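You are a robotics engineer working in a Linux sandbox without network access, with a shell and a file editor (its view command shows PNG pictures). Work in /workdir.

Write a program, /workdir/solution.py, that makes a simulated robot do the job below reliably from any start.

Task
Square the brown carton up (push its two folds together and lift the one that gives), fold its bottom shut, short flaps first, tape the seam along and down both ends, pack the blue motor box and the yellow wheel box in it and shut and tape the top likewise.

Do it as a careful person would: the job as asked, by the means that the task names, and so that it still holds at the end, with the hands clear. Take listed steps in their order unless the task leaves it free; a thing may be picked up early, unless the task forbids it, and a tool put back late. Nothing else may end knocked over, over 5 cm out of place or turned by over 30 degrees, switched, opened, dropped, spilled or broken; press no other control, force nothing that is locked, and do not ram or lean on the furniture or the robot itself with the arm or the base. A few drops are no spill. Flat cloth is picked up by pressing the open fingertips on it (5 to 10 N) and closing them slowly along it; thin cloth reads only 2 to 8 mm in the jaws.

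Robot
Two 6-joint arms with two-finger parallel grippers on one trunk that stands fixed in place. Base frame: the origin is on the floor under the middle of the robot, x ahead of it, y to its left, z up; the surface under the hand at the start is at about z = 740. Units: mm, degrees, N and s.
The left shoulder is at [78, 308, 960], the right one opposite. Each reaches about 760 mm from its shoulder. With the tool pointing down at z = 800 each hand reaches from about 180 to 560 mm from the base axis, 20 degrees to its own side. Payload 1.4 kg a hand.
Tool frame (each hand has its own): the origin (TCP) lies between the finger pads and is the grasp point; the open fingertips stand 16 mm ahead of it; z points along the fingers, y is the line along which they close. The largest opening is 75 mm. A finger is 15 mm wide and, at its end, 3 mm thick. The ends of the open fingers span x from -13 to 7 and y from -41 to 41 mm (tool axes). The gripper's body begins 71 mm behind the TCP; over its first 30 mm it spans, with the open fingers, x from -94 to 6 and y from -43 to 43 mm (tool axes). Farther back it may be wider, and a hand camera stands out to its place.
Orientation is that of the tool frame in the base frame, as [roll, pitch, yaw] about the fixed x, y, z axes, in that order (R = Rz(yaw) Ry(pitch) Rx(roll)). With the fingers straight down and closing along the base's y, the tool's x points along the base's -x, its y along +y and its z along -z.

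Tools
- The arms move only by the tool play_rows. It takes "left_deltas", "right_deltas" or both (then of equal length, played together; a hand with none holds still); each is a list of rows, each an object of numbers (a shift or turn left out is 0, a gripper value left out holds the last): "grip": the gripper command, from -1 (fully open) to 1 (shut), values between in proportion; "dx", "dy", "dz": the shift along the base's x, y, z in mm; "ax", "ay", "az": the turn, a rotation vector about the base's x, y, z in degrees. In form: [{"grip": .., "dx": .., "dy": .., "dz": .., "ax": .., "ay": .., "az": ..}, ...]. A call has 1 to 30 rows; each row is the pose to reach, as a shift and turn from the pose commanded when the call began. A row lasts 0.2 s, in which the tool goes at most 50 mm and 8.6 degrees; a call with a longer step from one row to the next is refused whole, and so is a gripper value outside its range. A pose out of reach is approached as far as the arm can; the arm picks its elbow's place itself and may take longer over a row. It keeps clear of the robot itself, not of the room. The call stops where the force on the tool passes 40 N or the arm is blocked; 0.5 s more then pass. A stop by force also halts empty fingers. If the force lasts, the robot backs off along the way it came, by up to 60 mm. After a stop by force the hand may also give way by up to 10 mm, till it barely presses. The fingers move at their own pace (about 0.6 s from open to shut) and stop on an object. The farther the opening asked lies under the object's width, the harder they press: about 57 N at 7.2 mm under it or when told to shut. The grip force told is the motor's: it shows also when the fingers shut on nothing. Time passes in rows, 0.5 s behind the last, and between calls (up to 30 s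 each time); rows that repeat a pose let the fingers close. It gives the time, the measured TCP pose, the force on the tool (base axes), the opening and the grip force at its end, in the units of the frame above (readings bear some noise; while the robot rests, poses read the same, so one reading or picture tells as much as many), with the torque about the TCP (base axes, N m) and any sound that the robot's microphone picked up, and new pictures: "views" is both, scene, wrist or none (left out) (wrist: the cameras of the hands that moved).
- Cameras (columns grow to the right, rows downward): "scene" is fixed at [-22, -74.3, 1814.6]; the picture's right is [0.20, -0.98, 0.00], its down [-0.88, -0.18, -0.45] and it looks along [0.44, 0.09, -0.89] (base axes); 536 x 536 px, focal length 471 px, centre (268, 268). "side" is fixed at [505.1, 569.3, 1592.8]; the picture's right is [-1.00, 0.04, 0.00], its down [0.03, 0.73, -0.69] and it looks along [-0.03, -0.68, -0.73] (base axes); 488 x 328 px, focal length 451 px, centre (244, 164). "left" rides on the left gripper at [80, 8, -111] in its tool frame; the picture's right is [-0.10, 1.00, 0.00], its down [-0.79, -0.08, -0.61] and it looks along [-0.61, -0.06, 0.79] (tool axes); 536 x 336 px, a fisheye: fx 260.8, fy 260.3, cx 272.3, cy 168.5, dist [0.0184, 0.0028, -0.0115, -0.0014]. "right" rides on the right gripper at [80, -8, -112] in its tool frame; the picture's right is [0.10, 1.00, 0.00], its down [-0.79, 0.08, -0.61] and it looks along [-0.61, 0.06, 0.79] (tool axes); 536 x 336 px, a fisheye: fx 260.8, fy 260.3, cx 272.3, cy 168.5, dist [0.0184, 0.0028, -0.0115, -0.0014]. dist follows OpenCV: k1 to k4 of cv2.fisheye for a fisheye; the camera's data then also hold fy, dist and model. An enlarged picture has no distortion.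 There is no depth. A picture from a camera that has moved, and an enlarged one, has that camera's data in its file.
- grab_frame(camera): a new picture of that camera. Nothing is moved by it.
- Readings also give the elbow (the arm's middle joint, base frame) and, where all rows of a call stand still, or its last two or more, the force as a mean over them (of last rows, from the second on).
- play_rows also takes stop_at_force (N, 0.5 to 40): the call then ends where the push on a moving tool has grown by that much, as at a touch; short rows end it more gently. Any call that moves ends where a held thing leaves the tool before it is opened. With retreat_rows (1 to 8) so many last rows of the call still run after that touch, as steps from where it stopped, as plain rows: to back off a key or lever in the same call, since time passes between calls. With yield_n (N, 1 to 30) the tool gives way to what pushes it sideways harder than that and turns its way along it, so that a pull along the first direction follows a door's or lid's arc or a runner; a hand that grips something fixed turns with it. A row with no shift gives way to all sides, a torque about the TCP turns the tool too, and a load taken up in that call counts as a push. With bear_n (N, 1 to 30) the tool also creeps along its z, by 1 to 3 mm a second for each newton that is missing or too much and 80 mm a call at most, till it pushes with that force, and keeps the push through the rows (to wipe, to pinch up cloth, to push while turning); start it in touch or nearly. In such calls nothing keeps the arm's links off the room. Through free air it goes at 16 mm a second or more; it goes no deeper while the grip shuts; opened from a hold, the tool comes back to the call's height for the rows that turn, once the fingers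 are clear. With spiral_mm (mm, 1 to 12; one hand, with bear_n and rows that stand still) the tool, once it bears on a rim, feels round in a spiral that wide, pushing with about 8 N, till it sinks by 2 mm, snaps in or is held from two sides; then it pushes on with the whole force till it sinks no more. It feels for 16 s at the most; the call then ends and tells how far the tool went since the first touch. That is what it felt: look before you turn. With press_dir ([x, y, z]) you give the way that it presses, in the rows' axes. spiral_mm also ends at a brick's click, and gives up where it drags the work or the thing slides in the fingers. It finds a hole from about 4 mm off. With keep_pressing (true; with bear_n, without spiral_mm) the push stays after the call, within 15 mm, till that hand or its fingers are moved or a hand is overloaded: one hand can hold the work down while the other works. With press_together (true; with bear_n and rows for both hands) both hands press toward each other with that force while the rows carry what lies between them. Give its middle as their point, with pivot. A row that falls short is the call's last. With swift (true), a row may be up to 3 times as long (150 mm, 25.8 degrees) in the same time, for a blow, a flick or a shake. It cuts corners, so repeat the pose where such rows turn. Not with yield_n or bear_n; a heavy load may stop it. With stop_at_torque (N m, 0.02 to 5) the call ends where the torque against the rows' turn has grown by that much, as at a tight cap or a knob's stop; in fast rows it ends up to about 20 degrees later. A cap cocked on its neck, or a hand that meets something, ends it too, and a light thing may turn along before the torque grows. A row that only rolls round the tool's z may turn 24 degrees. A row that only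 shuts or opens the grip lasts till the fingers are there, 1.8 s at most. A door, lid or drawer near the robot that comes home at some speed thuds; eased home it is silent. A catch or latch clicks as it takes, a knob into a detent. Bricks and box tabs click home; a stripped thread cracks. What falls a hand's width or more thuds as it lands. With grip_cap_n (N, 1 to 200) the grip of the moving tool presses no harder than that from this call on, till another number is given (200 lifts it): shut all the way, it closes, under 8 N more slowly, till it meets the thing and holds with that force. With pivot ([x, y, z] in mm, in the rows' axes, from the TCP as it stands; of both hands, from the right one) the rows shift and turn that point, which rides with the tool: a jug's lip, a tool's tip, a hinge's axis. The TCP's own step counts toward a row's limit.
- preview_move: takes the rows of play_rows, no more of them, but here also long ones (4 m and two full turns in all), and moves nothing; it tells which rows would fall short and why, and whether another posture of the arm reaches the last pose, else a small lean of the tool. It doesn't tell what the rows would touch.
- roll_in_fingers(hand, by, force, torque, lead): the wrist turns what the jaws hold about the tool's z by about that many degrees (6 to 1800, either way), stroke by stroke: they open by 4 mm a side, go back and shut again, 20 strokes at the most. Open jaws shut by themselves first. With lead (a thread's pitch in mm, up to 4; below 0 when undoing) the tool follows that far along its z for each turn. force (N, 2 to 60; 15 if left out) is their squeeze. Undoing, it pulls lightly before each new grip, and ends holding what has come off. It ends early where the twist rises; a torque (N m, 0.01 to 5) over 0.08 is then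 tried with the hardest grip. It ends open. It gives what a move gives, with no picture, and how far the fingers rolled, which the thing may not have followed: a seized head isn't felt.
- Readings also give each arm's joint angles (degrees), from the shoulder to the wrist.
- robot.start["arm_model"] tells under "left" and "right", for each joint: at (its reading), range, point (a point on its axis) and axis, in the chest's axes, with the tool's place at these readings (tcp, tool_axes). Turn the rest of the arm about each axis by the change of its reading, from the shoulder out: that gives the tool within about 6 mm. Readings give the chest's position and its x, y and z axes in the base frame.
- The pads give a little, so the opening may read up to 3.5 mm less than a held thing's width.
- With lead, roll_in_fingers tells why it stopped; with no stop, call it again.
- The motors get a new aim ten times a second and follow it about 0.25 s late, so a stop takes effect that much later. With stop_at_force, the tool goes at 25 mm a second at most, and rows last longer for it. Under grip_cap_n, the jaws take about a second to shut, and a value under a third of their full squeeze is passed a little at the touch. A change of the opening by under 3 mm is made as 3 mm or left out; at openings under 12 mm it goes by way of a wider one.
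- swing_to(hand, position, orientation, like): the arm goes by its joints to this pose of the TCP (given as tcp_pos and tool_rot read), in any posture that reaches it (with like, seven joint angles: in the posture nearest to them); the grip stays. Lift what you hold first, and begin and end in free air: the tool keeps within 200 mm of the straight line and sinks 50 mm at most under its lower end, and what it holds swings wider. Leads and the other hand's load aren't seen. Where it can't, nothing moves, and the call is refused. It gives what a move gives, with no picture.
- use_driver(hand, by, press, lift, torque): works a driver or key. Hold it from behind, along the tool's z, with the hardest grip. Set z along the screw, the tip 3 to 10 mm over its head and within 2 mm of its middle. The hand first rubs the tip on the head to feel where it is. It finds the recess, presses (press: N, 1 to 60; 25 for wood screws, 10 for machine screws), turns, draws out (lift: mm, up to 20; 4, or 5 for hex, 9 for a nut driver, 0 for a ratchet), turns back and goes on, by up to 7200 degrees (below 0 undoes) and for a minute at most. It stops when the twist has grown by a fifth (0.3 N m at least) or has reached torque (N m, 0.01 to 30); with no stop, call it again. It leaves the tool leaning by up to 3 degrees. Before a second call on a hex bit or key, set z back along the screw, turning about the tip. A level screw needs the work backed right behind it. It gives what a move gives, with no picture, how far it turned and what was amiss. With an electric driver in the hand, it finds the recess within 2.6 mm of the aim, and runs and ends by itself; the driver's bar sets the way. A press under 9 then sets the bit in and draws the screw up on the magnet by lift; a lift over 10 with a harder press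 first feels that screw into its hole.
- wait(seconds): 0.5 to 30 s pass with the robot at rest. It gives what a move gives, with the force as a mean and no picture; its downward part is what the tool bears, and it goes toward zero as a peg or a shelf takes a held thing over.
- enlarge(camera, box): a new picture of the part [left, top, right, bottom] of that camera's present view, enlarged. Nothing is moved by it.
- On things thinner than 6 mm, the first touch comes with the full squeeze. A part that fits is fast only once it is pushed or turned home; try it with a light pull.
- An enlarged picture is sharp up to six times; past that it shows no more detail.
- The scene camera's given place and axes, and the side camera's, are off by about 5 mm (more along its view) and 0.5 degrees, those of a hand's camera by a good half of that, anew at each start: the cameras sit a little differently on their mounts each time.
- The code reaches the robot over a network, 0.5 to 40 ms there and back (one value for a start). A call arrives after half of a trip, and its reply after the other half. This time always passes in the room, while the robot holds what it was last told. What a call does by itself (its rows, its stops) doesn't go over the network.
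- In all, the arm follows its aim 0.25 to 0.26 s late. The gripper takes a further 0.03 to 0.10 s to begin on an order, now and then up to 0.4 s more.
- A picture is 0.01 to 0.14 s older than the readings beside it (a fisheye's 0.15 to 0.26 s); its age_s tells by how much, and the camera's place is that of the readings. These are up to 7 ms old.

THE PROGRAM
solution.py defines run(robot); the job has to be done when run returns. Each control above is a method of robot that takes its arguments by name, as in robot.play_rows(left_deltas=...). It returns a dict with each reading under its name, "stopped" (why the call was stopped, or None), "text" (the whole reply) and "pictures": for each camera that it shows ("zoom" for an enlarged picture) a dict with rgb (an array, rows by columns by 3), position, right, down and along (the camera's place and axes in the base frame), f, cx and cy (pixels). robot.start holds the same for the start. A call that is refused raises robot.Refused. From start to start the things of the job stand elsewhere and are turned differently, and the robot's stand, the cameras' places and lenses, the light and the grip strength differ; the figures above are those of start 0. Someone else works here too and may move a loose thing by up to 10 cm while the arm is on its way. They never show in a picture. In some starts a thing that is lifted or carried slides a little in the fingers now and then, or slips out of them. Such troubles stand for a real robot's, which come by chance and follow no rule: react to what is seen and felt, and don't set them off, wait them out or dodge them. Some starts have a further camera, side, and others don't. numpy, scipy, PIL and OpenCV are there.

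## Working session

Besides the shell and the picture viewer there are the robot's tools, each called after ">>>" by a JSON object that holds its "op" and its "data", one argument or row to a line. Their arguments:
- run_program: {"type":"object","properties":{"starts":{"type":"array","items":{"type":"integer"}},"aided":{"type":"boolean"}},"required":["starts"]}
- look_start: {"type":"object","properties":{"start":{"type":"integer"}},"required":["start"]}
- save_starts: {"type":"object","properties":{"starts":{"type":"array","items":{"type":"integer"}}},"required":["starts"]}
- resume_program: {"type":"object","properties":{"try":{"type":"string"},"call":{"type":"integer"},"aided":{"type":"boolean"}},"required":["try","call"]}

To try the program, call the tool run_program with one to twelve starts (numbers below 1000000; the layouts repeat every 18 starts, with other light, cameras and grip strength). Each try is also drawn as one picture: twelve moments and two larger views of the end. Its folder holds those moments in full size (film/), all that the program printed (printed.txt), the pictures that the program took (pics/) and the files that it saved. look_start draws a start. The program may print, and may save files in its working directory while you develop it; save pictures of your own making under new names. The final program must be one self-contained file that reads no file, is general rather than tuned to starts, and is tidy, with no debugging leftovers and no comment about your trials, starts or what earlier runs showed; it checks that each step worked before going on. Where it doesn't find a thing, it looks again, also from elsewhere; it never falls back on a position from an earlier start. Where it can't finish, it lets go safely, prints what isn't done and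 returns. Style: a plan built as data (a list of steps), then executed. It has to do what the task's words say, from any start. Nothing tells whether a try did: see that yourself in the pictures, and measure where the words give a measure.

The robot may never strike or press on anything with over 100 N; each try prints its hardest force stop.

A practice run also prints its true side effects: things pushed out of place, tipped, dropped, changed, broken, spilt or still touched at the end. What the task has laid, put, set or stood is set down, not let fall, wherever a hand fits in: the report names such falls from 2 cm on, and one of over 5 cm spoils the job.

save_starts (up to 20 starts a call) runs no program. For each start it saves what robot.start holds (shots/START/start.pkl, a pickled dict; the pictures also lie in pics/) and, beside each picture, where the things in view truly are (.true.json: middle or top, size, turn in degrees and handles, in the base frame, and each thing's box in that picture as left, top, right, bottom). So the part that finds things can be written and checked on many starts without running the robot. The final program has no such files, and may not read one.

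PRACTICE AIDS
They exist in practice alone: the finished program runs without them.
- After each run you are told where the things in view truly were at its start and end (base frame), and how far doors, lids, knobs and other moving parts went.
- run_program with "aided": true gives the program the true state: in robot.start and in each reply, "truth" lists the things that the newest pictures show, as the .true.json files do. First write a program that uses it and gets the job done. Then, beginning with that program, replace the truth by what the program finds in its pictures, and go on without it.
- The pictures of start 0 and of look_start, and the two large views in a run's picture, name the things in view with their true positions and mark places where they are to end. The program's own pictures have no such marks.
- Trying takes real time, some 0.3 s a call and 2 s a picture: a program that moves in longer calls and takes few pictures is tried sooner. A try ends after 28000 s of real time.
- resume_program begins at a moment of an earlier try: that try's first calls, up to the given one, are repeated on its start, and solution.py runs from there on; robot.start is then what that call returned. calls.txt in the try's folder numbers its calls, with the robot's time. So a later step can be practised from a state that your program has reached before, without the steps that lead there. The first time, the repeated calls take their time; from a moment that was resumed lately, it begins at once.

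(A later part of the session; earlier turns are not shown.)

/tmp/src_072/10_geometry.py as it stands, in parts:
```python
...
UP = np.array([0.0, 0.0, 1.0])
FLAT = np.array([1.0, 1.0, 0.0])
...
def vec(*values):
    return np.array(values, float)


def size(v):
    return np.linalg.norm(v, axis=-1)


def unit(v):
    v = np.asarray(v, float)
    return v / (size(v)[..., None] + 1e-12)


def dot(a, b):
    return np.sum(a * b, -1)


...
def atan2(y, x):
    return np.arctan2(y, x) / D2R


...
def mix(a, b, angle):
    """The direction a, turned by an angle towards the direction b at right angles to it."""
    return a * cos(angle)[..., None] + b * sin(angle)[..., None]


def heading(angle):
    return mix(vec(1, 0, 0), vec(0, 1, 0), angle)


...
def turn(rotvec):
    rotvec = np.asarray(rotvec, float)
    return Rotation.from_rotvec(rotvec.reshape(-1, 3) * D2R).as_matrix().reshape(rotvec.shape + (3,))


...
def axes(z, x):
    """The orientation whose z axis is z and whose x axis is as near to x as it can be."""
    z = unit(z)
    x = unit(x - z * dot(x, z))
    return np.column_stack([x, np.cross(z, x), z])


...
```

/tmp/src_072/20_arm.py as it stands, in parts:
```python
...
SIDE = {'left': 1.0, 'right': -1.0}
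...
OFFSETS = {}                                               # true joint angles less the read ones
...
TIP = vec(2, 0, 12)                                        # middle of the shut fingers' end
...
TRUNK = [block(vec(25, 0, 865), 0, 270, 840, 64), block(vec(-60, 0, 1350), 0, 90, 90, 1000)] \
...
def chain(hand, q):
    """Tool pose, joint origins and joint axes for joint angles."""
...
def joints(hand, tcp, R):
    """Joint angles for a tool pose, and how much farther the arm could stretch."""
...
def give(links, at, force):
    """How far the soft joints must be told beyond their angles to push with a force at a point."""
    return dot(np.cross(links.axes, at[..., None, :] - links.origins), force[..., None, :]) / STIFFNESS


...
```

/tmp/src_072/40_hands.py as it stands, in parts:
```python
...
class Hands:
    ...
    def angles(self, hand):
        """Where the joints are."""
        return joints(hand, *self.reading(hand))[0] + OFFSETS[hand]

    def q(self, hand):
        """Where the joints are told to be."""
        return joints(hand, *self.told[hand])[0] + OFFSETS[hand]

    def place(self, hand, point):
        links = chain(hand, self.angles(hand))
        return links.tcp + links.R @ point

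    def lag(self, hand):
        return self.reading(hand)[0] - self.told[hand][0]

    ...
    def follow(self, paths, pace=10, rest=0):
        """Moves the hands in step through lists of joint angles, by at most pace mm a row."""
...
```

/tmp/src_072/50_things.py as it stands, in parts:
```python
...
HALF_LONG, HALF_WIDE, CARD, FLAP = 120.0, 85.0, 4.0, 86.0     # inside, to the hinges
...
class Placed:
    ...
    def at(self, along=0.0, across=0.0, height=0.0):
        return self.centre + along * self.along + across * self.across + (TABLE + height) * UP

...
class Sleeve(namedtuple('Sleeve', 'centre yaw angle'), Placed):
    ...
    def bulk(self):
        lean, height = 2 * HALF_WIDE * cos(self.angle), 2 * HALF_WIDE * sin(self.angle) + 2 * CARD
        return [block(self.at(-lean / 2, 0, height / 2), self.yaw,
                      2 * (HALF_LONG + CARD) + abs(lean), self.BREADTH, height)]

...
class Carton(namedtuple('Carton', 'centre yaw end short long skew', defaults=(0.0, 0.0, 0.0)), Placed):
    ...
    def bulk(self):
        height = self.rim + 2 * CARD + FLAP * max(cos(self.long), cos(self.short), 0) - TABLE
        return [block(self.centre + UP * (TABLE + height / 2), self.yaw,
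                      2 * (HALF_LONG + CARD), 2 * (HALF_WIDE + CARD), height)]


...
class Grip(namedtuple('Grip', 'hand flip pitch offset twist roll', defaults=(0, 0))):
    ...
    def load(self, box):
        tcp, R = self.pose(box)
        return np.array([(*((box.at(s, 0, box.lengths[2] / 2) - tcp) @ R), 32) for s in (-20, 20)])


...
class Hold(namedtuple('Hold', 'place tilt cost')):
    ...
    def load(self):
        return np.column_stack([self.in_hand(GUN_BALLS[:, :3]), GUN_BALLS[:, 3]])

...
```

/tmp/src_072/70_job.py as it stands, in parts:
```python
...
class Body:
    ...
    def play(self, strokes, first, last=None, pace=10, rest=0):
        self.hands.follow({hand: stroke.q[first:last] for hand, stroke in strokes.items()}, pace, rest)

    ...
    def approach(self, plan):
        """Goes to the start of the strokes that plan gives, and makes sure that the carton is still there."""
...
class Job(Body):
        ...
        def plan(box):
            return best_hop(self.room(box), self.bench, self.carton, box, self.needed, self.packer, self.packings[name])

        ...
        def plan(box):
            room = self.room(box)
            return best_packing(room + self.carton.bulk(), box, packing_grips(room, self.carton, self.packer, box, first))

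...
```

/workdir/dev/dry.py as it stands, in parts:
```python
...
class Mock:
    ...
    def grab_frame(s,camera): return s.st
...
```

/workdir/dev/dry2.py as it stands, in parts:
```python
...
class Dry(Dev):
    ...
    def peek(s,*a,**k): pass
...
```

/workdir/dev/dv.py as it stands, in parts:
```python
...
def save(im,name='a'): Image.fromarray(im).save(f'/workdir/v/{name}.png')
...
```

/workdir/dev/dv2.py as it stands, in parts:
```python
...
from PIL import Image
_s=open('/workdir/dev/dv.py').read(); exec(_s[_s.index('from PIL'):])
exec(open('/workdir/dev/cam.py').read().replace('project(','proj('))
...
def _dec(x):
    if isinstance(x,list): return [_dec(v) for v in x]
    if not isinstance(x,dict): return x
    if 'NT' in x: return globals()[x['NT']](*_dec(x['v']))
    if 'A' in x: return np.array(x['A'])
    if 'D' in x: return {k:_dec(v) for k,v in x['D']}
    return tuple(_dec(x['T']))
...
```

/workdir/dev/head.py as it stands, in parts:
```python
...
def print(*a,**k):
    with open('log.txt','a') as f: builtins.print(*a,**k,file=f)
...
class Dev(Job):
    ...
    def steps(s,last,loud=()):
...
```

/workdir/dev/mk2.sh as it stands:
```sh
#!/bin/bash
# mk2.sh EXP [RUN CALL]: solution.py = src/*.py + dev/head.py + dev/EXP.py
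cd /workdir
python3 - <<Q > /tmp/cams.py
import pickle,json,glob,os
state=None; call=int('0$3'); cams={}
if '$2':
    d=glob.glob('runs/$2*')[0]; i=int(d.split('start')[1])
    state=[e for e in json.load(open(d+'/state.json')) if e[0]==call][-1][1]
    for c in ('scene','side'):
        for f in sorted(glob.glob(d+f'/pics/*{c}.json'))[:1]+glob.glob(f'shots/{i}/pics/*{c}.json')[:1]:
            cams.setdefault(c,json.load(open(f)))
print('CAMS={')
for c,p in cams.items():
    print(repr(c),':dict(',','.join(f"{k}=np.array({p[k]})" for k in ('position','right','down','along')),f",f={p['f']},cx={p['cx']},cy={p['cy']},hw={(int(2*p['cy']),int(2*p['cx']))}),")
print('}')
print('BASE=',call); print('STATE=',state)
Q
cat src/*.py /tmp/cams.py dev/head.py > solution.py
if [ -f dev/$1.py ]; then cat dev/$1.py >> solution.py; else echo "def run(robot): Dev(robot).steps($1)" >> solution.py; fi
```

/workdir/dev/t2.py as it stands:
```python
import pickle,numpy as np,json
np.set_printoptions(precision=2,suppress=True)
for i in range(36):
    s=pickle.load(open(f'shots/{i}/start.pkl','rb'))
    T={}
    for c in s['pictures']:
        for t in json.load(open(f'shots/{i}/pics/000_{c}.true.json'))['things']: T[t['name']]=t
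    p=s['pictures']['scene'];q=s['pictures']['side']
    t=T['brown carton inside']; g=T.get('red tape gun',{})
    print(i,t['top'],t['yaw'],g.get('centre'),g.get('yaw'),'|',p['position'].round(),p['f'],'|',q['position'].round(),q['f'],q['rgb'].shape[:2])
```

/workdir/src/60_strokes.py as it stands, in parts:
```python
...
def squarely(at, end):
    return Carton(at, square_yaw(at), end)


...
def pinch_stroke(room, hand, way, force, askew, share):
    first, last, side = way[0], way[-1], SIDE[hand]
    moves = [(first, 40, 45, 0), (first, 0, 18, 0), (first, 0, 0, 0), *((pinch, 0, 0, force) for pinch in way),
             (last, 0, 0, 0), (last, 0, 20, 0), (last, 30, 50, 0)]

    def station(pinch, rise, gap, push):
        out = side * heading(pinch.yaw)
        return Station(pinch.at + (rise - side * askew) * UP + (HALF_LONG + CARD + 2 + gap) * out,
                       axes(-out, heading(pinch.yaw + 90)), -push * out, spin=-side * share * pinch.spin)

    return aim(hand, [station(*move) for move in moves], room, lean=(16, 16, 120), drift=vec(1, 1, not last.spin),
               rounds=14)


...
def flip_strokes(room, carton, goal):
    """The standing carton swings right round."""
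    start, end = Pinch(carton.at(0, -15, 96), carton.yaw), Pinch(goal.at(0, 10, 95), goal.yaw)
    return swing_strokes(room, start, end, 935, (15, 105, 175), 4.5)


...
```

```bash
cd /workdir; sed -n 1,125p src/20_arm.py; cat > /tmp/s1.py <<'E'
import sys; sys.path.insert(0,'/workdir/dev')
from dv2 import *; from dv2 import _dec
import dv2
src=open('/workdir/src/60_strokes.py').read()
for lean in (16,12,9,6):
  exec(src.replace('lean=(16, 16, 120)',f'lean=({lean}, {lean}, 120)'),dv2.__dict__)
  for name in ['072_start39','072_start53','072_start55','072_start69','072_start40','072_start47']:
    S=json.load(open(f'/workdir/runs/{name}/state.json'))
    d=[_dec(e[1]) for e in S if _dec(e[1])['step']==10][0]; OFFSETS.update(d['OFFSETS'])
    room=TRUNK+d['bench'].bulk()+d['gun'].bulk()+[s for b in d['boxes'].values() for s in b.bulk()]
    c=squarely(d['work'],'bottom')._replace(short=90,long=90)
    ss=dv2.flip_strokes(room,c,d['upright'])
    print(lean,name[4:],*[f"{h[0]} m{s.margin:.0f} q4 {s.q[[3,5,7],3].round()} q5 {s.q[[3,5,7],4].round()} q6 {s.q[[3,7],5].round()} z {chain(h,s.q[3]).R[:,2].round(2)}" for h,s in ss.items()])
E
python3 /tmp/s1.py
```

```text
# ---------------------------------------------------------------------------------------- arm model

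SIDE = {'left': 1.0, 'right': -1.0}
OTHER = {'left': 'right', 'right': 'left'}
MOUNT = {hand: vec(60, 300 * side, 960) for hand, side in SIDE.items()}
LOWEST, HIGHEST = vec(-148, -88, 22, -88, 2, -118), vec(173, 118, 175, 88, 178, 118)
OFFSETS = {}                                               # true joint angles less the read ones
SHOULDER, UPPER_ARM, FOREARM, CRANK, WRIST = 20.0, 264.0, 252.2, 13.76, 74.0
TOOL = vec(44.5, 0, 166.1)
STIFFNESS = vec(245, 240, 135, 17, 15, 10) * 1000 * D2R    # N mm for each degree
WIDEST = 75.0
TIP = vec(2, 0, 12)                                        # middle of the shut fingers' end
EYE = vec(80, 0, -111)                                     # the hand's camera
TRUNK = [block(vec(25, 0, 865), 0, 270, 840, 64), block(vec(-60, 0, 1350), 0, 90, 90, 1000)] \
    + [block(mount - UP * 20, 0, 110, 110, 130) for mount in MOUNT.values()]

# The hand as balls (x, y, z, radius) in the tool frame; a finger's y counts from its pad.
FINGER = np.array([(x, y, z, r) for xs, y, z, r in (
    ((2, -8), 3, -6, 5), ((2, -12, -26), 4, -22, 6), ((0, -21, -42), 9, -41, 10),
    ((-5, -30, -55, -78), 15, -61, 15)) for x in xs], float)
PALM = np.array([(x, y, -83, 14) for x in (-7, -32, -57, -81) for y in (-31, 0, 31)] + [
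    (-44.5, 0, -112, 31), (-44.5, 0, -140, 32),
    (10, 0, -115, 13), (35, 0, -117, 13), (60, 0, -120, 13), (87, 0, -123, 19)], float)
# The arm as balls: after which joint, how far towards the next one, radius.
LIMBS = ((1, 0.6, 45), (1, 1.0, 52), (2, 0.25, 42), (2, 0.5, 42), (2, 0.75, 42), (2, 1.0, 45),
         (3, 0.5, 42), (4, 0.0, 35), (4, 0.5, 34), (4, 1.0, 36))

Chain = namedtuple('Chain', 'tcp R origins axes')


def chain(hand, q):
    """Tool pose, joint origins and joint axes for joint angles."""
    side = SIDE[hand]
    q = np.moveaxis(np.asarray(q, float), -1, 0)
    out = heading(-side * q[0])
    across = np.cross(UP, out)
    pitch = q[1] + q[2] + q[3]
    shoulder = MOUNT[hand] + SHOULDER * out
    elbow = shoulder + UPPER_ARM * mix(UP, out, q[1])
    wrist = elbow + FOREARM * mix(UP, out, q[1] + q[2] - CRANK)
    hub = wrist + WRIST * mix(UP, out, pitch)
    under = mix(UP, out, pitch + 90)
    z = mix(mix(UP, out, pitch), across, side * (q[4] - 90))
    x = mix(under, np.cross(z, under), -side * q[5])
    R = np.stack([x, np.cross(z, x), z], -1)
    motor = hub - 72 * under
    return Chain(hub + R @ TOOL, R, np.stack([MOUNT[hand] + 0 * out, shoulder, elbow, wrist, motor, hub], -2),
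                 np.stack([-side * UP + 0 * out, across, across, across, -side * under, -side * z], -2))


def joints(hand, tcp, R):
    """Joint angles for a tool pose, and how much farther the arm could stretch."""
    side = SIDE[hand]
    hub = tcp - R @ TOOL - MOUNT[hand]
    out = unit(hub * FLAT)
    x, z = R[..., 0], R[..., 2]
    pitch = atan2(dot(z, out), z[..., 2]) % 360
    ahead = dot(hub, out) - SHOULDER - WRIST * sin(pitch)
    above = hub[..., 2] - WRIST * cos(pitch)
    span = np.hypot(ahead, above)
    bend = np.arccos(np.clip((span ** 2 - UPPER_ARM ** 2 - FOREARM ** 2) / (2 * UPPER_ARM * FOREARM), -1, 1)) / D2R
    lift = atan2(ahead, above) - atan2(FOREARM * sin(bend), UPPER_ARM + FOREARM * cos(bend))
    swing = np.arcsin(np.clip(dot(z, np.cross(UP, out)), -1, 1)) / D2R
    under = mix(UP, out, pitch + 90)
    roll = atan2(dot(np.cross(under, x), z), dot(under, x))
    q = np.stack([-side * bearing(hub), lift, bend + CRANK, pitch - lift - bend - CRANK,
                  90 + side * swing, -side * roll], -1)
    return q, UPPER_ARM + FOREARM - span


def give(links, at, force):
    """How far the soft joints must be told beyond their angles to push with a force at a point."""
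    return dot(np.cross(links.axes, at[..., None, :] - links.origins), force[..., None, :]) / STIFFNESS


def slack(hand, q):
    return np.minimum(q - OFFSETS[hand] - LOWEST, HIGHEST - q + OFFSETS[hand]).min(-1)


def huddle(links):
    """How far the hand keeps from its own upper arm."""
    shoulder, elbow = links.origins[..., 1:2, :], links.origins[..., 2:3, :]
    balls, upper = links.tcp[..., None, :] + PALM[:, :3] @ np.swapaxes(links.R, -1, -2) - shoulder, unit(elbow - shoulder)
    return (size(balls - np.clip(dot(balls, upper), 0, UPPER_ARM)[..., None] * upper) - PALM[:, 3]).min(-1) - 40


def hull(links, width, load=()):
    """Centres and radii of balls that cover the hand, what it holds and the arm."""
    fingers = [(FINGER + vec(0, width / 2, 0, 0)) * vec(1, sign, 1, 1) for sign in (1, -1)]
    balls = np.vstack(fingers + [PALM, np.reshape(load, (-1, 4))])
    centres = links.tcp[..., None, :] + balls[:, :3] @ np.swapaxes(links.R, -1, -2)
    o = links.origins
    limbs = np.stack([o[..., k, :] * (1 - u) + o[..., k + 1, :] * u for k, u, _ in LIMBS], -2)
    return np.concatenate([centres, limbs], -2), np.append(balls[:, 3], [r for _, _, r in LIMBS])


def arm_solids(hand, q, width=WIDEST, load=()):
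    """An arm, with what it holds, as an obstacle for the other one."""
    links = chain(hand, q)
    parts = [Solid(links.tcp + links.R @ vec(*centre), links.R, vec(*half)) for centre, half in (
        ((-10, 0, -8), (20, width / 2 + 10, 24)), ((-42, 0, -62), (52, max(45, width / 2 + 30), 32)),
        ((-44, 0, -135), (32, 32, 45)), ((50, 0, -120), (55, 20, 20)))]
    for k in (1, 2, 3, 4):
        a, b = links.origins[k:k + 2]
        parts.append(Solid((a + b) / 2, axes(b - a, links.axes[3]), vec(38, 38, size(b - a) / 2 + 32)))
    return parts + [Solid(links.origins[2], parts[5].axes, vec(50, 50, 50))] \
        + [Solid(links.tcp + links.R @ ball[:3], links.R, 0.8 * ball[[3, 3, 3]]) for ball in load]


def arm_parts(hand, q, width):
    """An arm as it hides things in a picture."""
    links = chain(hand, q)
    finger = (FINGER[:, None, :3] + (FINGER[:, None, 3:] + 1) * np.vstack([np.eye(3), -np.eye(3)])).reshape(-1, 3)
    finger = np.vstack([finger, [(x, y, 17) for x in (-5, 8) for y in (-1, 4)]]) + vec(0, width / 2, 0)
    rail = corners(block(vec(-44, 0, -84), 0, 108, 96, 32))
    return [links.tcp + part @ links.R.T for part in (finger, finger * vec(1, -1, 1), rail)] \
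        + [corners(solid._replace(half=solid.half + 8)) for solid in arm_solids(hand, q, width)[2:]]


def moved(hand, q, by):
    """Joint angles for the same tool pose, shifted."""
    links = chain(hand, q)
    return joints(hand, links.tcp + by, links.R)[0]


16 start39 l m11 q4 [ 4. 27.  2.] q5 [17. 17. 16.] q6 [-44. 108.] z [-0.2 -0.9 -0.2] r m7 q4 [59. 74. 34.] q5 [17. 22. 17.] q6 [-73. 109.] z [ 0.3  0.9 -0.2]
16 start53 l m12 q4 [-25.  10.  -8.] q5 [17. 16. 15.] q6 [-42. 102.] z [ 0.  -1.  -0.2] r m10 q4 [  1.  29. -11.] q5 [15. 15. 16.] q6 [-62. 107.] z [ 0.2  0.9 -0.2]
16 start55 l m10 q4 [-19.  14.   1.] q5 [17. 16. 16.] q6 [-55. 108.] z [-0.1 -1.  -0.2] r m11 q4 [48. 64. 49.] q5 [15. 17. 18.] q6 [-52. 106.] z [ 0.3  0.9 -0.2]
16 start69 l m11 q4 [34. 61. 44.] q5 [15. 16. 16.] q6 [-54. 102.] z [-0.1 -1.  -0.2] r m11 q4 [43. 58. 40.] q5 [14. 16. 17.] q6 [-54. 106.] z [ 0.1  1.  -0.2]
16 start40 l m11 q4 [-18.  17.   4.] q5 [16. 15. 15.] q6 [-34. 100.] z [-0.3 -0.9 -0.2] r m7 q4 [61. 79. 42.] q5 [26. 32. 20.] q6 [-6. 90.] z [ 0.4  0.9 -0.3]
16 start47 l m5 q4 [-76. -53. -74.] q5 [15. 14. 15.] q6 [-43.  42.] z [ 0.2 -1.  -0.1] r m6 q4 [-62. -43. -67.] q5 [17. 17. 15.] q6 [12. 13.] z [ 0.3  0.9 -0.1]
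12 start39 l m8 q4 [-13.   9. -16.] q5 [14. 14. 12.] q6 [-43. 111.] z [-0.2 -1.  -0.2] r m6 q4 [62. 79. 44.] q5 [14. 19. 14.] q6 [-70. 107.] z [ 0.3  0.9 -0.2]
12 start53 l m7 q4 [-25.  11.  -3.] q5 [12. 12. 11.] q6 [-74.  73.] z [-0.  -1.  -0.1] r m6 q4 [ 23.  36. -17.] q5 [11. 11. 12.] q6 [-61.  88.] z [ 0.2  1.  -0.2]
12 start55 l m8 q4 [-31.   2.  -9.] q5 [13. 13. 13.] q6 [-58. 108.] z [-0.1 -1.  -0.1] r m8 q4 [44. 61. 47.] q5 [10. 12. 13.] q6 [-50. 107.] z [ 0.3  0.9 -0.2]
12 start69 l m8 q4 [41. 62. 41.] q5 [11. 12. 12.] q6 [-58. 106.] z [-0.1 -1.  -0.2] r m7 q4 [40. 56. 43.] q5 [11. 12. 13.] q6 [-47. 107.] z [ 0.1  1.  -0.2]
12 start40 l m10 q4 [-30.  18.  17.] q5 [14. 13. 12.] q6 [-64.  59.] z [-0.3 -0.9 -0.1] r m3 q4 [67. 83. 23.] q5 [23. 23. 12.] q6 [-18.  28.] z [ 0.4  0.9 -0.2]
12 start47 l m2 q4 [-60. -35. -57.] q5 [10. 11. 12.] q6 [-53. -54.] z [ 0.1 -1.  -0.1] r m2 q4 [-67. -51. -76.] q5 [12. 12. 10.] q6 [14. 17.] z [ 0.2  1.  -0.1]
9 start39 l m5 q4 [-45.  -3.  -1.] q5 [13. 11.  9.] q6 [-59.  33.] z [-0.2 -1.  -0.1] r m-3 q4 [65. 77. 14.] q5 [11. 14.  9.] q6 [-68.  95.] z [ 0.3  0.9 -0.1]
9 start53 l m7 q4 [-24.  16.  13.] q5 [9. 9. 8.] q6 [-76.  22.] z [-0.1 -1.  -0.1] r m5 q4 [40. 60. 24.] q5 [8. 8. 8.] q6 [-25. -13.] z [ 0.1  1.  -0.1]
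9 start55 l m4 q4 [-18.  10.  -7.] q5 [10. 10. 10.] q6 [-67. 108.] z [-0.2 -1.  -0.1] r m4 q4 [49. 62. 51.] q5 [10. 10. 10.] q6 [90. 90.] z [ 0.3  0.9 -0.2]
9 start69 l m5 q4 [35. 57. 34.] q5 [8. 9. 9.] q6 [-72.  95.] z [-0.1 -1.  -0.1] r m4 q4 [34. 50. 40.] q5 [ 8.  9. 10.] q6 [-42. 110.] z [ 0.1  1.  -0.1]
9 start40 l m8 q4 [-44.   2.   2.] q5 [13. 12.  9.] q6 [-58.  67.] z [-0.3 -0.9 -0.1] r m-1 q4 [73. 84. 30.] q5 [22. 26. 11.] q6 [-28.  86.] z [ 0.4  0.9 -0.1]
9 start47 l m-2 q4 [-84. -60. -76.] q5 [7. 7. 8.] q6 [-35.  46.] z [ 0.1 -1.  -0. ] r m-29 q4 [-59. -35. -51.] q5 [10. 10.  8.] q6 [-24. -32.] z [ 0.2  1.  -0.1]
6 start39 l m3 q4 [ 1. 14. 10.] q5 [7. 7. 6.] q6 [-23. 117.] z [-0.3 -0.9 -0.1] r m-12 q4 [80. 86. 23.] q5 [10. 13.  7.] q6 [-106.  105.] z [ 0.3  0.9 -0.1]
6 start53 l m-2 q4 [ 1. 15.  9.] q5 [6. 6. 5.] q6 [-30. -44.] z [-0.1 -1.  -0.1] r m-2 q4 [ 16.  39. -15.] q5 [4. 5. 6.] q6 [-61.  37.] z [ 0.2  1.  -0.1]
6 start55 l m1 q4 [-23.   2. -16.] q5 [7. 7. 7.] q6 [-63. 116.] z [-0.2 -1.  -0.1] r m-15 q4 [59. 72. 64.] q5 [8. 8. 8.] q6 [80. 78.] z [ 0.3  0.9 -0.1]
6 start69 l m2 q4 [15. 31.  7.] q5 [5. 6. 6.] q6 [-19. 109.] z [-0.1 -1.  -0.1] r m-0 q4 [19. 38. 35.] q5 [5. 6. 7.] q6 [-32. 112.] z [ 0.1  1.  -0.1]
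6 start40 l m5 q4 [-50. -10. -10.] q5 [11. 10.  7.] q6 [-54.  37.] z [-0.3 -0.9 -0.1] r m-10 q4 [81. 87. 52.] q5 [22. 29. 11.] q6 [-39. 114.] z [ 0.4  0.9 -0.1]
6 start47 l m-21 q4 [25. 47. 24.] q5 [6. 6. 6.] q6 [116. 118.] z [-0.  -1.  -0.1] r m-43 q4 [-56. -34. -44.] q5 [6. 6. 5.] q6 [-19. -30.] z [ 0.1  1.  -0.1]
```

```bash
cd /workdir; cat > dev/h2.py <<'E'
class X(Dev):
    def swing(s,plan,goal):
        strokes=s.approach(lambda:plan(s.room(),s.carton,goal)); c=s.carton
        s.play(strokes,1,2,pace=8)
        def q(h,cone,q6,gap,force,dz):
            side=SIDE[h]; out=side*c.along; at=c.at(0,-45,140+dz)+(HALF_LONG+CARD+2+gap)*out
            z=mix(-out,unit(-UP*0.8+0.6*c.across),cone); R=axes(z,UP); q0=joints(h,at-R@TIP,R)[0]
            for _ in range(4):
                R=R@turn(UP*(q6-q0[5])*-side); q0=joints(h,at-R@TIP,R)[0]
            return q0+give(chain(h,q0),at,-force*out)
        for cone,q6s in ((16,(-50,-80,-50,-25,0,25,50,75,100)),(12,(100,75,50,25,0,-25,-50,-80)),(20,(-80,-50,-25,0,25,50,75,100))):
            for k,q6 in enumerate(q6s):
                gap,F=(14,0) if (cone,k)==(16,0) else (0,4.5)
                s.hands.follow({h:[q(h,cone,q6,16,0,12),q(h,cone,q6,gap,0,12),q(h,cone,q6,gap,F,12)] for h in SIDE},12,rest=1)
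                z0={h:s.hands.place(h,TIP)[2] for h in SIDE}
                s.hands.follow({h:[q(h,cone,q6,gap,F,-12)] for h in SIDE},6,rest=2)
                print(cone,q6,*[f"{h[0]} slid {z0[h]-s.hands.place(h,TIP)[2]:.1f} e{s.hands.lag(h)} F{np.array(s.hands.read[h+'_contact_force'])} q6 {s.hands.angles(h)[5]:.0f}" for h in SIDE])
                s.hands.follow({h:[q(h,cone,q6,gap,F,-4),q(h,cone,q6,16,0,-4)] for h in SIDE},14)
        s.peek(force=True)
def run(robot): X(robot).steps(11)
E
bash dev/mk2.sh h2 072_start69 370
```

```text
(no output)
```

>>> {"op": "resume_program", "data": {
  "try": "072_start69",
  "call": 370,
  "aided": true
}}

```text
start 69: the program ran to its end; ended at 977 s after 114 calls; force stops 0; side effects: none; picture: runs/075_start69/film.png
truly, at the start (base frame, mm): brown carton middle [470.0, -138.0, 742.0], turned -135.0 degrees; blue motor box middle [746.0, -37.0, 764.0], turned -169.0 degrees; brown carton inside top [439.0, -106.0, 828.0], turned -135.0 degrees; yellow wheel box middle [548.0, 137.0, 760.0], turned 106.0 degrees; brown carton back bottom flap middle [284.0, -192.0, 752.0], turned to 0.0 degrees (shut 90.0, open 0.0); brown carton right bottom flap middle [262.0, -219.0, 745.0], turned to -0.0 degrees (shut 90.0, open 0.0); brown carton back wall middle [350.0, -258.0, 752.0], turned to 178.0 degrees (shut 90.0, open 0.0); brown carton right wall middle [325.0, -283.0, 745.0], turned to 2.0 degrees (shut 90.0, open 0.0); brown carton front bottom flap middle [404.0, -71.0, 742.0], turned to 0.0 degrees (shut 90.0, open 0.0); brown carton left bottom flap middle [431.0, -49.0, 749.0], turned to 0.0 degrees (shut 90.0, open 0.0); brown carton back top flap middle [417.0, -324.0, 752.0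], turned to 0.0 degrees (shut 90.0, open 0.0); brown carton right top flap middle [389.0, -346.0, 745.0], turned to -0.0 degrees (shut 90.0, open 0.0); brown carton left wall middle [495.0, -113.0, 749.0], turned to 2.0 degrees (shut 90.0, open 0.0); brown carton front top flap middle [537.0, -204.0, 742.0], turned to 0.0 degrees (shut 90.0, open 0.0); brown carton left top flap middle [559.0, -176.0, 749.0], turned to 0.0 degrees (shut 90.0, open 0.0); red tape gun middle [183.0, -460.0, 769.0], turned -35.0 degrees
truly, at the end (base frame, mm): brown carton middle [416.0, -48.0, 876.0], turned -101.0 degrees; blue motor box middle [284.0, -703.0, 764.0], turned 138.0 degrees; brown carton inside top [501.0, -65.0, 921.0], turned -101.0 degrees; yellow wheel box middle [158.0, -698.0, 760.0], turned 105.0 degrees; brown carton left wall middle [525.0, 58.0, 876.0], turned to 91.7 degrees (shut 90.0, open 0.0); brown carton right wall middle [478.0, -182.0, 876.0], turned to 91.7 degrees (shut 90.0, open 0.0); brown carton left bottom flap middle [518.0, 15.0, 923.0], turned to 89.8 degrees (shut 90.0, open 0.0); brown carton right bottom flap middle [485.0, -139.0, 922.0], turned to 91.7 degrees (shut 90.0, open 0.0); brown carton right top flap middle [478.0, -182.0, 787.0], turned to -0.1 degrees (shut 90.0, open 0.0); brown carton left top flap middle [525.0, 57.0, 787.0], turned to 0.9 degrees (shut 90.0, open 0.0); brown carton front bottom flap middle [458.0, -56.0, 927.0], turned to 90.1 degrees (shut 90.0, open 0.0); brown carton front top flap middle [418.0, -48.0, 783.0], turned to 1.9 degrees (shut 90.0, open 0.0); brown carton back bottom flap middle [545.0, -68.0, 927.0], turned to 89.8 degrees (shut 90.0, open 0.0); brown carton back wall middle [587.0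, -76.0, 876.0], turned to 88.3 degrees (shut 90.0, open 0.0); brown carton back top flap middle [588.0, -76.0, 783.0], turned to -0.1 degrees (shut 90.0, open 0.0); leaflet middle [621.0, -409.0, 873.0], turned -135.0 degrees
truly, parts that move: brown carton back bottom flap turns from 90 (shut) to 0 (open) degrees: 0 at the start, 0 to 90.3 on the way, 89.8 at the end; brown carton right bottom flap turns from 90 (shut) to 0 (open) degrees: -0 at the start, -0 to 92.7 on the way, 91.7 at the end; brown carton back wall turns from 90 (shut) to 0 (open) degrees: 178 at the start, 88.3 to 178 on the way, 88.3 at the end; brown carton right wall turns from 90 (shut) to 0 (open) degrees: 2 at the start, 2 to 91.7 on the way, 91.7 at the end; brown carton front bottom flap turns from 90 (shut) to 0 (open) degrees: 0 at the start, 0 to 90.3 on the way, 90.1 at the end; brown carton left bottom flap turns from 90 (shut) to 0 (open) degrees: 0 at the start, 0 to 90.5 on the way, 89.8 at the end; brown carton back top flap turns from 90 (shut) to 0 (open) degrees: 0 at the start, -1.7 to 5.9 on the way, -0.1 at the end; brown carton right top flap turns from 90 (shut) to 0 (open) degrees: -0 at the start, -0.1 to -0 on the way, -0.1 at the end
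[484] end t=977
```

```bash
cd /workdir; cat runs/075_start69/log.txt | cut -c1-200 | tail -32
```

```text
[370] 10 turn the carton over t=778
   couple_strokes
  [387] carton [467. -50.] 140 ['bottom', 90, 90, 0] seen 0.99 share 0.92 ERR [5. 2.] -2.5 w 91/91 B 90/92/90/90 T 1/-/0/1 t90
  [397] carton [488. -51.] 82 ['bottom', 90, 90, 0] seen 0.98 share 0.92 ERR [1. 4.] 0.9 w 91/91 B 90/92/90/90 T 1/0/0/- t90
16 -50 l slid 22.1 e[-0.  0.  1.] F[-1.  1.  1.] q6 -50 r slid 23.5 e[-1. -0.  1.] F[-0. -0.  1.] q6 -49
16 -80 l slid 10.8 e[16.  6. 10.] F[ 1. 10.  7.] q6 -80 r slid 7.5 e[15. -7. 11.] F[ -3. -13.   9.] q6 -80
16 -50 l slid 11.5 e[12.  5.  9.] F[ 2. 10.  8.] q6 -50 r slid 11.0 e[10. -6.  9.] F[ -2. -11.   8.] q6 -50
16 -25 l slid 10.8 e[ 8.  4. 10.] F[ 1. 10.  8.] q6 -25 r slid 9.8 e[ 7. -4. 10.] F[ -2. -14.   8.] q6 -24
16 0 l slid 10.4 e[ 2.  5. 11.] F[-2.  9.  7.] q6 1 r slid 8.4 e[ 1. -3. 12.] F[ -1. -12.   9.] q6 2
16 25 l slid 8.2 e[-1.  5. 13.] F[4. 9. 6.] q6 26 r slid 8.3 e[-2. -2. 13.] F[-2. -8.  8.] q6 27
16 50 l slid 5.5 e[-2.  5. 17.] F[1. 9. 8.] q6 52 r slid 8.5 e[-2. -3. 13.] F[-1. -6.  7.] q6 53
16 75 l slid 7.9 e[-2.  5. 16.] F[-2.  5.  6.] q6 77 r slid 8.2 e[-4. -2. 15.] F[-0. -6.  7.] q6 77
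16 100 l slid 8.2 e[-1.  5. 15.] F[-2.  6.  6.] q6 100 r slid 10.1 e[-3. -3. 13.] F[-1. -5.  7.] q6 103
12 100 l slid 11.5 e[-1.  5. 12.] F[-3.  4.  4.] q6 102 r slid 12.0 e[-4. -3. 12.] F[-2. -4.  7.] q6 101
12 75 l slid 10.5 e[-2.  5. 13.] F[-2.  4.  5.] q6 76 r slid 10.7 e[-4. -3. 12.] F[-1. -5.  7.] q6 77
12 50 l slid 10.6 e[-1.  5. 13.] F[-2.  4.  4.] q6 50 r slid 11.6 e[-3. -3. 11.] F[-3. -3.  5.] q6 51
12 25 l slid 8.1 e[-1.  5. 14.] F[0. 6. 7.] q6 27 r slid 8.4 e[-4. -2. 13.] F[-1. -6.  9.] q6 28
12 0 l slid 3.8 e[ 0.  4. 17.] F[ 1.  7. 10.] q6 2 r slid 10.4 e[-0. -3. 11.] F[-3. -9.  9.] q6 1
12 -25 l slid 11.1 e[5. 4. 9.] F[-1.  7.  7.] q6 -24 r slid 8.1 e[ 3. -4. 12.] F[-2. -9.  9.] q6 -24
12 -50 l slid 12.1 e[10.  4.  9.] F[ 2. 10.  9.] q6 -49 r slid 8.5 e[ 9. -5. 12.] F[ -5. -11.  11.] q6 -49
12 -80 l slid 8.8 e[13.  4. 12.] F[0. 9. 8.] q6 -80 r slid 8.1 e[11. -6. 12.] F[ -1. -11.   8.] q6 -81
20 -80 l slid 10.7 e[18.  7.  9.] F[ 1. 12.  6.] q6 -82 r slid 9.4 e[15. -8.  9.] F[ -3. -10.   8.] q6 -80
20 -50 l slid 13.7 e[16.  6.  7.] F[ 0. 10.  8.] q6 -50 r slid 11.5 e[14. -7.  8.] F[ -2. -13.   9.] q6 -50
20 -25 l slid 13.5 e[11.  4.  7.] F[ 2. 10.  8.] q6 -25 r slid 12.9 e[ 9. -6.  7.] F[ -2. -11.   9.] q6 -25
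20 0 l slid 11.7 e[6. 4. 9.] F[ 1. 11.  9.] q6 2 r slid 8.9 e[ 4. -3. 11.] F[ -3. -14.  11.] q6 2
20 25 l slid 6.3 e[ 2.  5. 15.] F[ 0. 10.  8.] q6 27 r slid 4.7 e[-0. -2. 16.] F[ -3. -14.  11.] q6 28
20 50 l slid 6.2 e[ 1.  6. 16.] F[0. 9. 7.] q6 51 r slid 7.9 e[-2. -2. 14.] F[ -1. -10.  10.] q6 52
20 75 l slid 5.6 e[ 1.  5. 17.] F[0. 8. 7.] q6 76 r slid 3.5 e[-2. -3. 18.] F[ -2. -11.  10.] q6 78
20 100 l slid 6.0 e[ 1.  5. 16.] F[0. 8. 8.] q6 101 r slid 7.6 e[-2. -2. 15.] F[-1. -7.  7.] q6 101
     x1 [502. -62.] 79 w 91/91 B 89/91/90/89 T 0/0/1/0 t90
[484] end t=977
```

```bash
cd /workdir; cat /tmp/t2.py | head -30; python3 - <<'E'
from PIL import Image
ims=[Image.open(f'/workdir/runs/074_start69/x{k:02d}.png').convert('RGB') for k in (1,3,6)]
print(ims[0].size)
W=ims[0].size[0]
ims=[i.crop((0,int(W*.4),int(W*.6),W)).resize((500,500),Image.LANCZOS) for i in ims]
o=Image.new('RGB',(1500,500)); [o.paste(i,(500*k,0)) for k,i in enumerate(ims)]; o.save('/workdir/v/a.png')
E
```

```text
exec(open('/workdir/dev/dv2.py').read())
def rect(p,c,k=1):
    a=np.arange(-90,90,1/k); d=np.arange(-190,190,1/k); L=HALF_LONG+CARD
    P=(c.lid+np.clip(d,-L,L)[:,None]*c.along-np.maximum(np.abs(d)-L,0)[:,None]*UP)[:,None]+a[None,:,None]*c.across
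    px=project(p.camera,P).astype(np.float32)
    im=cv2.remap(p.camera['rgb'],px[...,0],px[...,1],cv2.INTER_LINEAR)
    m=cv2.remap(p.layers[...,3],px[...,0],px[...,1],cv2.INTER_LINEAR); im[m<0.5]//=2; im[...,2][m<0.5]+=60
    return im
ims=[]
for run,n in eval(sys.argv[1]):
    R=Run(run); k0,c=[(k,m.thing) for k,t,m,tr in R.said if k<=n and t=='carton'][-1]
    ks=[k for k in R.shots if k<=k0][-3:]+[k for k in R.shots if k<=n][-2:]
    for k in ks:
        im=rect(R.pic(k),c); cv2.putText(im,f'{run[-2:]} {k} {R.shots[k][0]}',(10,15),0,0.4,(255,255,255),1); ims.append(im)
save(grid(ims,10))
(536, 536)
```

View /workdir/v/a.png

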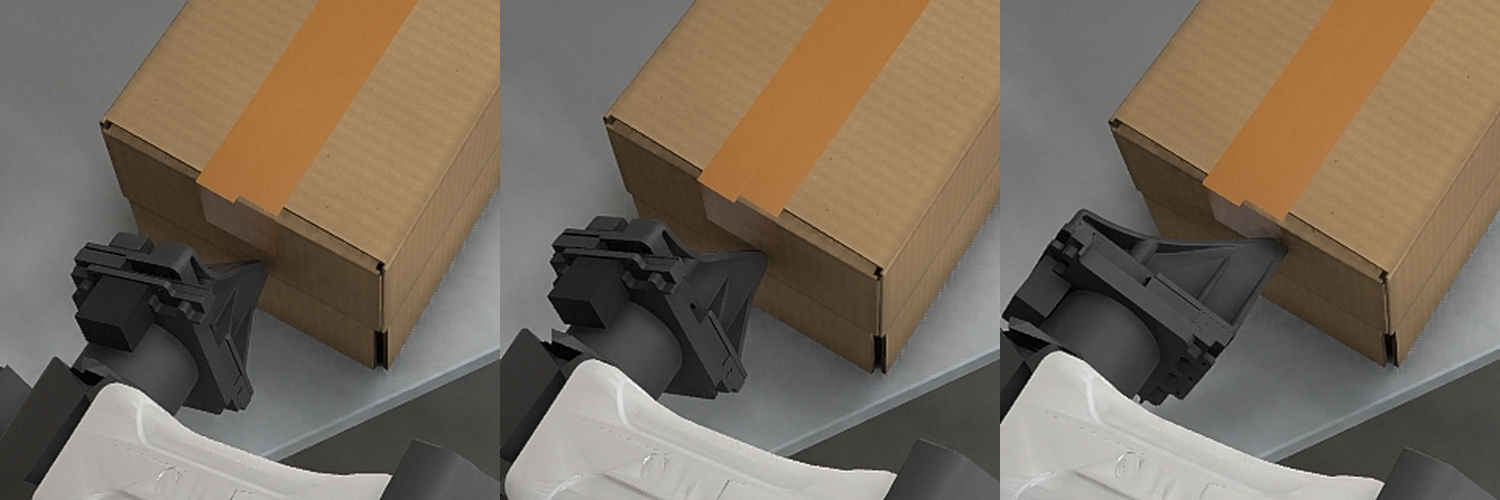

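```bash
cd /workdir; cat > dev/h2.py <<'E'
def rel(s):
    T=s.r.T; out=''
    P=lambda n:turn(UP*s.gauge[0])@vec(*T['brown carton'+n]['centre'])+s.gauge[1]
    try:
        al=unit(P(' left wall')-P(' right wall')); c=(P(' left wall')+P(' right wall'))/2; ac=unit(c-P('')); up=np.cross(ac,al)
    except KeyError as e: return None
    return c,atan2(-ac[2],dot(ac,heading(80-90))),{h:vec(*(dot(s.hands.place(h,TIP)-c,v) for v in (al,ac,up))) for h in SIDE}
class X(Dev):
    def swing(s,plan,goal):
        strokes=s.approach(lambda:plan(s.room(),s.carton,goal)); c=s.carton
        s.play(strokes,1,2,pace=8)
        def q(h,cone,q6,gap,force,dz):
            side=SIDE[h]; out=side*c.along; at=c.at(0,-15,98+dz)+(HALF_LONG+CARD+2+gap)*out
            z=mix(-out,unit(-UP*0.8+0.6*c.across),cone); R=axes(z,UP); q0=joints(h,at-R@TIP,R)[0]
            for _ in range(4):
                R=R@turn(UP*(q6-q0[5])*-side); q0=joints(h,at-R@TIP,R)[0]
            return q0+give(chain(h,q0),at,-force*out)
        for F,cone,q6 in [(4.5,16,-55)]*3+[(4.5,12,-55)]*2+[(8,16,-55)]*2+[(8,12,-55)]*2+[(4.5,16,-80),(4.5,16,-30),(4.5,16,0),(4.5,16,40),(4.5,16,90),(4.5,12,90),(3,12,0),(4.5,16,-55)]:
            s.hands.follow({h:[q(h,cone,q6,14,0,0),q(h,cone,q6,0,0,0),q(h,cone,q6,0,F,0)] for h in SIDE},10,rest=1)
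            s.r.grab_frame(camera='scene'); a=rel(s)
            s.hands.follow({h:[q(h,cone,q6,0,F,28)] for h in SIDE},7,rest=2)
            s.r.grab_frame(camera='scene'); b=rel(s)
            if a and b: print(F,cone,q6,'rise',b[0]-a[0],'rot %.0f'%b[1],*[f"{h[0]} {a[2][h]} slid {b[2][h]-a[2][h]} e{s.hands.lag(h)} F{np.array(s.hands.read[h+'_contact_force'])}" for h in SIDE])
            s.hands.follow({h:[q(h,cone,q6,0,F,2),q(h,cone,q6,14,0,2)] for h in SIDE},10)
            if a: c=c._replace(centre=a[0]*FLAT)
def run(robot): X(robot).steps(11)
E
bash dev/mk2.sh h2 072_start69 370
```

```text
(no output)
```

>>> {"op": "resume_program", "data": {
  "try": "072_start69",
  "call": 370,
  "aided": true
}}

```text
start 69: the program ran to its end; ended at 963 s after 131 calls; force stops 0; side effects: none; picture: runs/076_start69/film.png
truly, at the start (base frame, mm): brown carton middle [470.0, -138.0, 742.0], turned -135.0 degrees; blue motor box middle [746.0, -37.0, 764.0], turned -169.0 degrees; brown carton inside top [439.0, -106.0, 828.0], turned -135.0 degrees; yellow wheel box middle [548.0, 137.0, 760.0], turned 106.0 degrees; brown carton back bottom flap middle [284.0, -192.0, 752.0], turned to 0.0 degrees (shut 90.0, open 0.0); brown carton right bottom flap middle [262.0, -219.0, 745.0], turned to -0.0 degrees (shut 90.0, open 0.0); brown carton back wall middle [350.0, -258.0, 752.0], turned to 178.0 degrees (shut 90.0, open 0.0); brown carton right wall middle [325.0, -283.0, 745.0], turned to 2.0 degrees (shut 90.0, open 0.0); brown carton front bottom flap middle [404.0, -71.0, 742.0], turned to 0.0 degrees (shut 90.0, open 0.0); brown carton left bottom flap middle [431.0, -49.0, 749.0], turned to 0.0 degrees (shut 90.0, open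 0.0); brown carton back top flap middle [417.0, -324.0, 752.0], turned to 0.0 degrees (shut 90.0, open 0.0); brown carton right top flap middle [389.0, -346.0, 745.0], turned to -0.0 degrees (shut 90.0, open 0.0); brown carton left wall middle [495.0, -113.0, 749.0], turned to 2.0 degrees (shut 90.0, open 0.0); brown carton front top flap middle [537.0, -204.0, 742.0], turned to 0.0 degrees (shut 90.0, open 0.0); brown carton left top flap middle [559.0, -176.0, 749.0], turned to 0.0 degrees (shut 90.0, open 0.0); red tape gun middle [183.0, -460.0, 769.0], turned -35.0 degrees
truly, at the end (base frame, mm): brown carton middle [393.0, -92.0, 876.0], turned -100.0 degrees; blue motor box middle [284.0, -703.0, 764.0], turned 138.0 degrees; brown carton inside top [478.0, -107.0, 921.0], turned -100.0 degrees; yellow wheel box middle [158.0, -698.0, 760.0], turned 105.0 degrees; brown carton left wall middle [501.0, 15.0, 876.0], turned to 91.6 degrees (shut 90.0, open 0.0); brown carton right wall middle [457.0, -225.0, 876.0], turned to 91.7 degrees (shut 90.0, open 0.0); brown carton right top flap middle [457.0, -225.0, 787.0], turned to -0.1 degrees (shut 90.0, open 0.0); brown carton left top flap middle [500.0, 14.0, 787.0], turned to 0.9 degrees (shut 90.0, open 0.0); brown carton left bottom flap middle [494.0, -28.0, 923.0], turned to 89.8 degrees (shut 90.0, open 0.0); brown carton right bottom flap middle [464.0, -182.0, 922.0], turned to 92.0 degrees (shut 90.0, open 0.0); brown carton front bottom flap middle [435.0, -100.0, 927.0], turned to 90.1 degrees (shut 90.0, open 0.0); brown carton front top flap middle [393.0, -92.0, 783.0], turned to -0.0 degrees (shut 90.0, open 0.0); brown carton back bottom flap middle [522.0, -110.0, 927.0], turned to 89.8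 degrees (shut 90.0, open 0.0); brown carton back wall middle [565.0, -118.0, 876.0], turned to 88.3 degrees (shut 90.0, open 0.0); leaflet middle [632.0, -412.0, 873.0], turned -133.0 degrees; red tape gun middle [131.0, -564.0, 769.0], turned 1.0 degrees
truly, parts that move: brown carton back bottom flap turns from 90 (shut) to 0 (open) degrees: 0 at the start, 0 to 90.3 on the way, 89.8 at the end; brown carton right bottom flap turns from 90 (shut) to 0 (open) degrees: -0 at the start, -0 to 92.7 on the way, 92 at the end; brown carton back wall turns from 90 (shut) to 0 (open) degrees: 178 at the start, 88.3 to 178 on the way, 88.3 at the end; brown carton right wall turns from 90 (shut) to 0 (open) degrees: 2 at the start, 2 to 91.7 on the way, 91.7 at the end; brown carton front bottom flap turns from 90 (shut) to 0 (open) degrees: 0 at the start, 0 to 90.3 on the way, 90.1 at the end; brown carton left bottom flap turns from 90 (shut) to 0 (open) degrees: 0 at the start, 0 to 90.5 on the way, 89.8 at the end; brown carton back top flap turns from 90 (shut) to 0 (open) degrees: 0 at the start, 0 to 1.8 on the way, 1.2 at the end; brown carton right top flap turns from 90 (shut) to 0 (open) degrees: -0 at the start, -0.1 to -0 on the way, -0.1 at the end
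[501] end t=963
```

```bash
cd /workdir; cat runs/076_start69/log.txt | sed 's/  */ /g; s/\. / /g; s/\.\]/]/g; s/\[ /[/g'| cut -c1-200 | tail -22
```

```text
 [377] still [470 -52] 143 ['bottom', 90, 90, 0] seen 0.97 share 0.93 ERR [8 -1] 0.7 <<<
 [387] carton [467 -50] 140 ['bottom', 90, 90, 0] seen 0.98 share 0.92 ERR [5 1] -2.3 w 91/91 B 90/92/90/90 T 1/-/0/1 t90
 [397] carton [485 -51] 81 ['bottom', 90, 90, 0] seen 0.99 share 0.92 ERR [1 4] -0.1 w 91/91 B 90/92/90/90 T 1/0/0/- t90
 [413] carton [484 -52] 82 ['bottom', 90, 90, 0] seen 0.99 share 0.92 ERR [1 3] 0.7 w 91/91 B 90/92/90/90 T 1/0/0/- t90
4.5 16 -55 rise [1 0 24] rot 2 l [131 -12 -38] slid [0 1 -1] e[6 7 -6] F[3 5 -2] r [-124 -19 -38] slid [-1 0 1] e[2 -6 -8] F[-1 -6 -2]
4.5 16 -55 rise [0 0 24] rot 1 l [131 -14 -38] slid [1 3 0] e[7 7 -7] F[2 6 -2] r [-124 -18 -37] slid [-1 -1 0] e[3 -6 -7] F[-2 -6 -4]
4.5 16 -55 rise [-1 -1 24] rot 1 l [130 -13 -38] slid [1 3 1] e[8 7 -6] F[3 7 -2] r [-124 -17 -38] slid [-0 -0 -0] e[1 -6 -7] F[-1 -6 -2]
4.5 12 -55 rise [1 -1 24] rot 1 l [130 -11 -39] slid [1 -1 1] e[6 6 -6] F[4 6 -3] r [-124 -17 -38] slid [0 1 1] e[2 -6 -6] F[1 -6 -2]
4.5 12 -55 rise [0 0 24] rot 2 l [130 -14 -39] slid [0 2 0] e[6 6 -7] F[-0 6 -2] r [-124 -18 -38] slid [-1 0 0] e[1 -5 -6] F[-1 -5 -3]
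8 16 -55 rise [0 0 24] rot 1 l [129 -15 -38] slid [0 3 1] e[10 10 -8] F[3 9 -2] r [-124 -19 -38] slid [-1 -1 0] e[4 -9 -10] F[-1 -10 -3]
8 16 -55 rise [0 1 23] rot 1 l [129 -9 -37] slid [1 0 1] e[12 10 -8] F[1 11 -3] r [-123 -17 -39] slid [-0 2 1] e[4 -9 -10] F[-1 -10 -3]
8 12 -55 rise [-0 -1 24] rot 1 l [130 -12 -38] slid [0 2 0] e[10 8 -7] F[3 9 -2] r [-123 -17 -38] slid [-1 1 1] e[3 -8 -9] F[-1 -7 -1]
8 12 -55 rise [-1 1 26] rot 0 l [129 -11 -38] slid [0 2 0] e[10 9 -7] F[2 8 -2] r [-123 -17 -39] slid [-1 0 1] e[3 -8 -8] F[-0 -6 -3]
4.5 16 -80 rise [0 -1 24] rot 2 l [130 -11 -38] slid [1 0 0] e[7 7 -6] F[3 6 -2] r [-125 -19 -39] slid [-0 1 0] e[3 -7 -8] F[-0 -7 -1]
4.5 16 -30 rise [0 1 24] rot 1 l [130 -8 -37] slid [1 -0 1] e[6 6 -5] F[2 6 -2] r [-124 -19 -39] slid [-0 1 -0] e[2 -5 -6] F[0 -4 -3]
4.5 16 0 rise [3 -1 24] rot 5 l [130 -12 -39] slid [1 4 -0] e[6 5 -5] F[0 5 -2] r [-124 -21 -38] slid [0 0 0] e[1 -4 -6] F[-1 -5 -2]
4.5 16 40 rise [2 1 26] rot 1 l [130 -13 -38] slid [-0 1 -0] e[5 5 -4] F[5 7 -3] r [-124 -19 -38] slid [-0 -0 -1] e[1 -3 -4] F[-0 -8 -3]
4.5 16 90 rise [-0 1 26] rot 0 l [130 -13 -38] slid [0 1 0] e[4 6 -3] F[4 6 -2] r [-124 -20 -37] slid [-0 1 0] e[0 -3 -1] F[-2 -6 -3]
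4.5 12 90 rise [-1 1 27] rot 1 l [130 -10 -37] slid [0 2 0] e[2 5 -1] F[4 7 -3] r [-124 -17 -40] slid [0 -0 0] e[0 -3 -1] F[0 -5 -3]
3 12 0 rise [8 -2 20] rot 16 l [130 -10 -39] slid [0 4 -1] e[5 3 -3] F[2 4 -2] r [-124 -18 -40] slid [-0 1 3] e[-0 -3 -4] F[-2 -1 -0]
4.5 16 -55 rise [-0 1 24] rot 1 l [131 -14 -38] slid [-0 3 0] e[7 7 -7] F[1 7 -2] r [-124 -16 -39] slid [-1 -1 0] e[3 -6 -8] F[-1 -4 -2]
[501] end t=963
```

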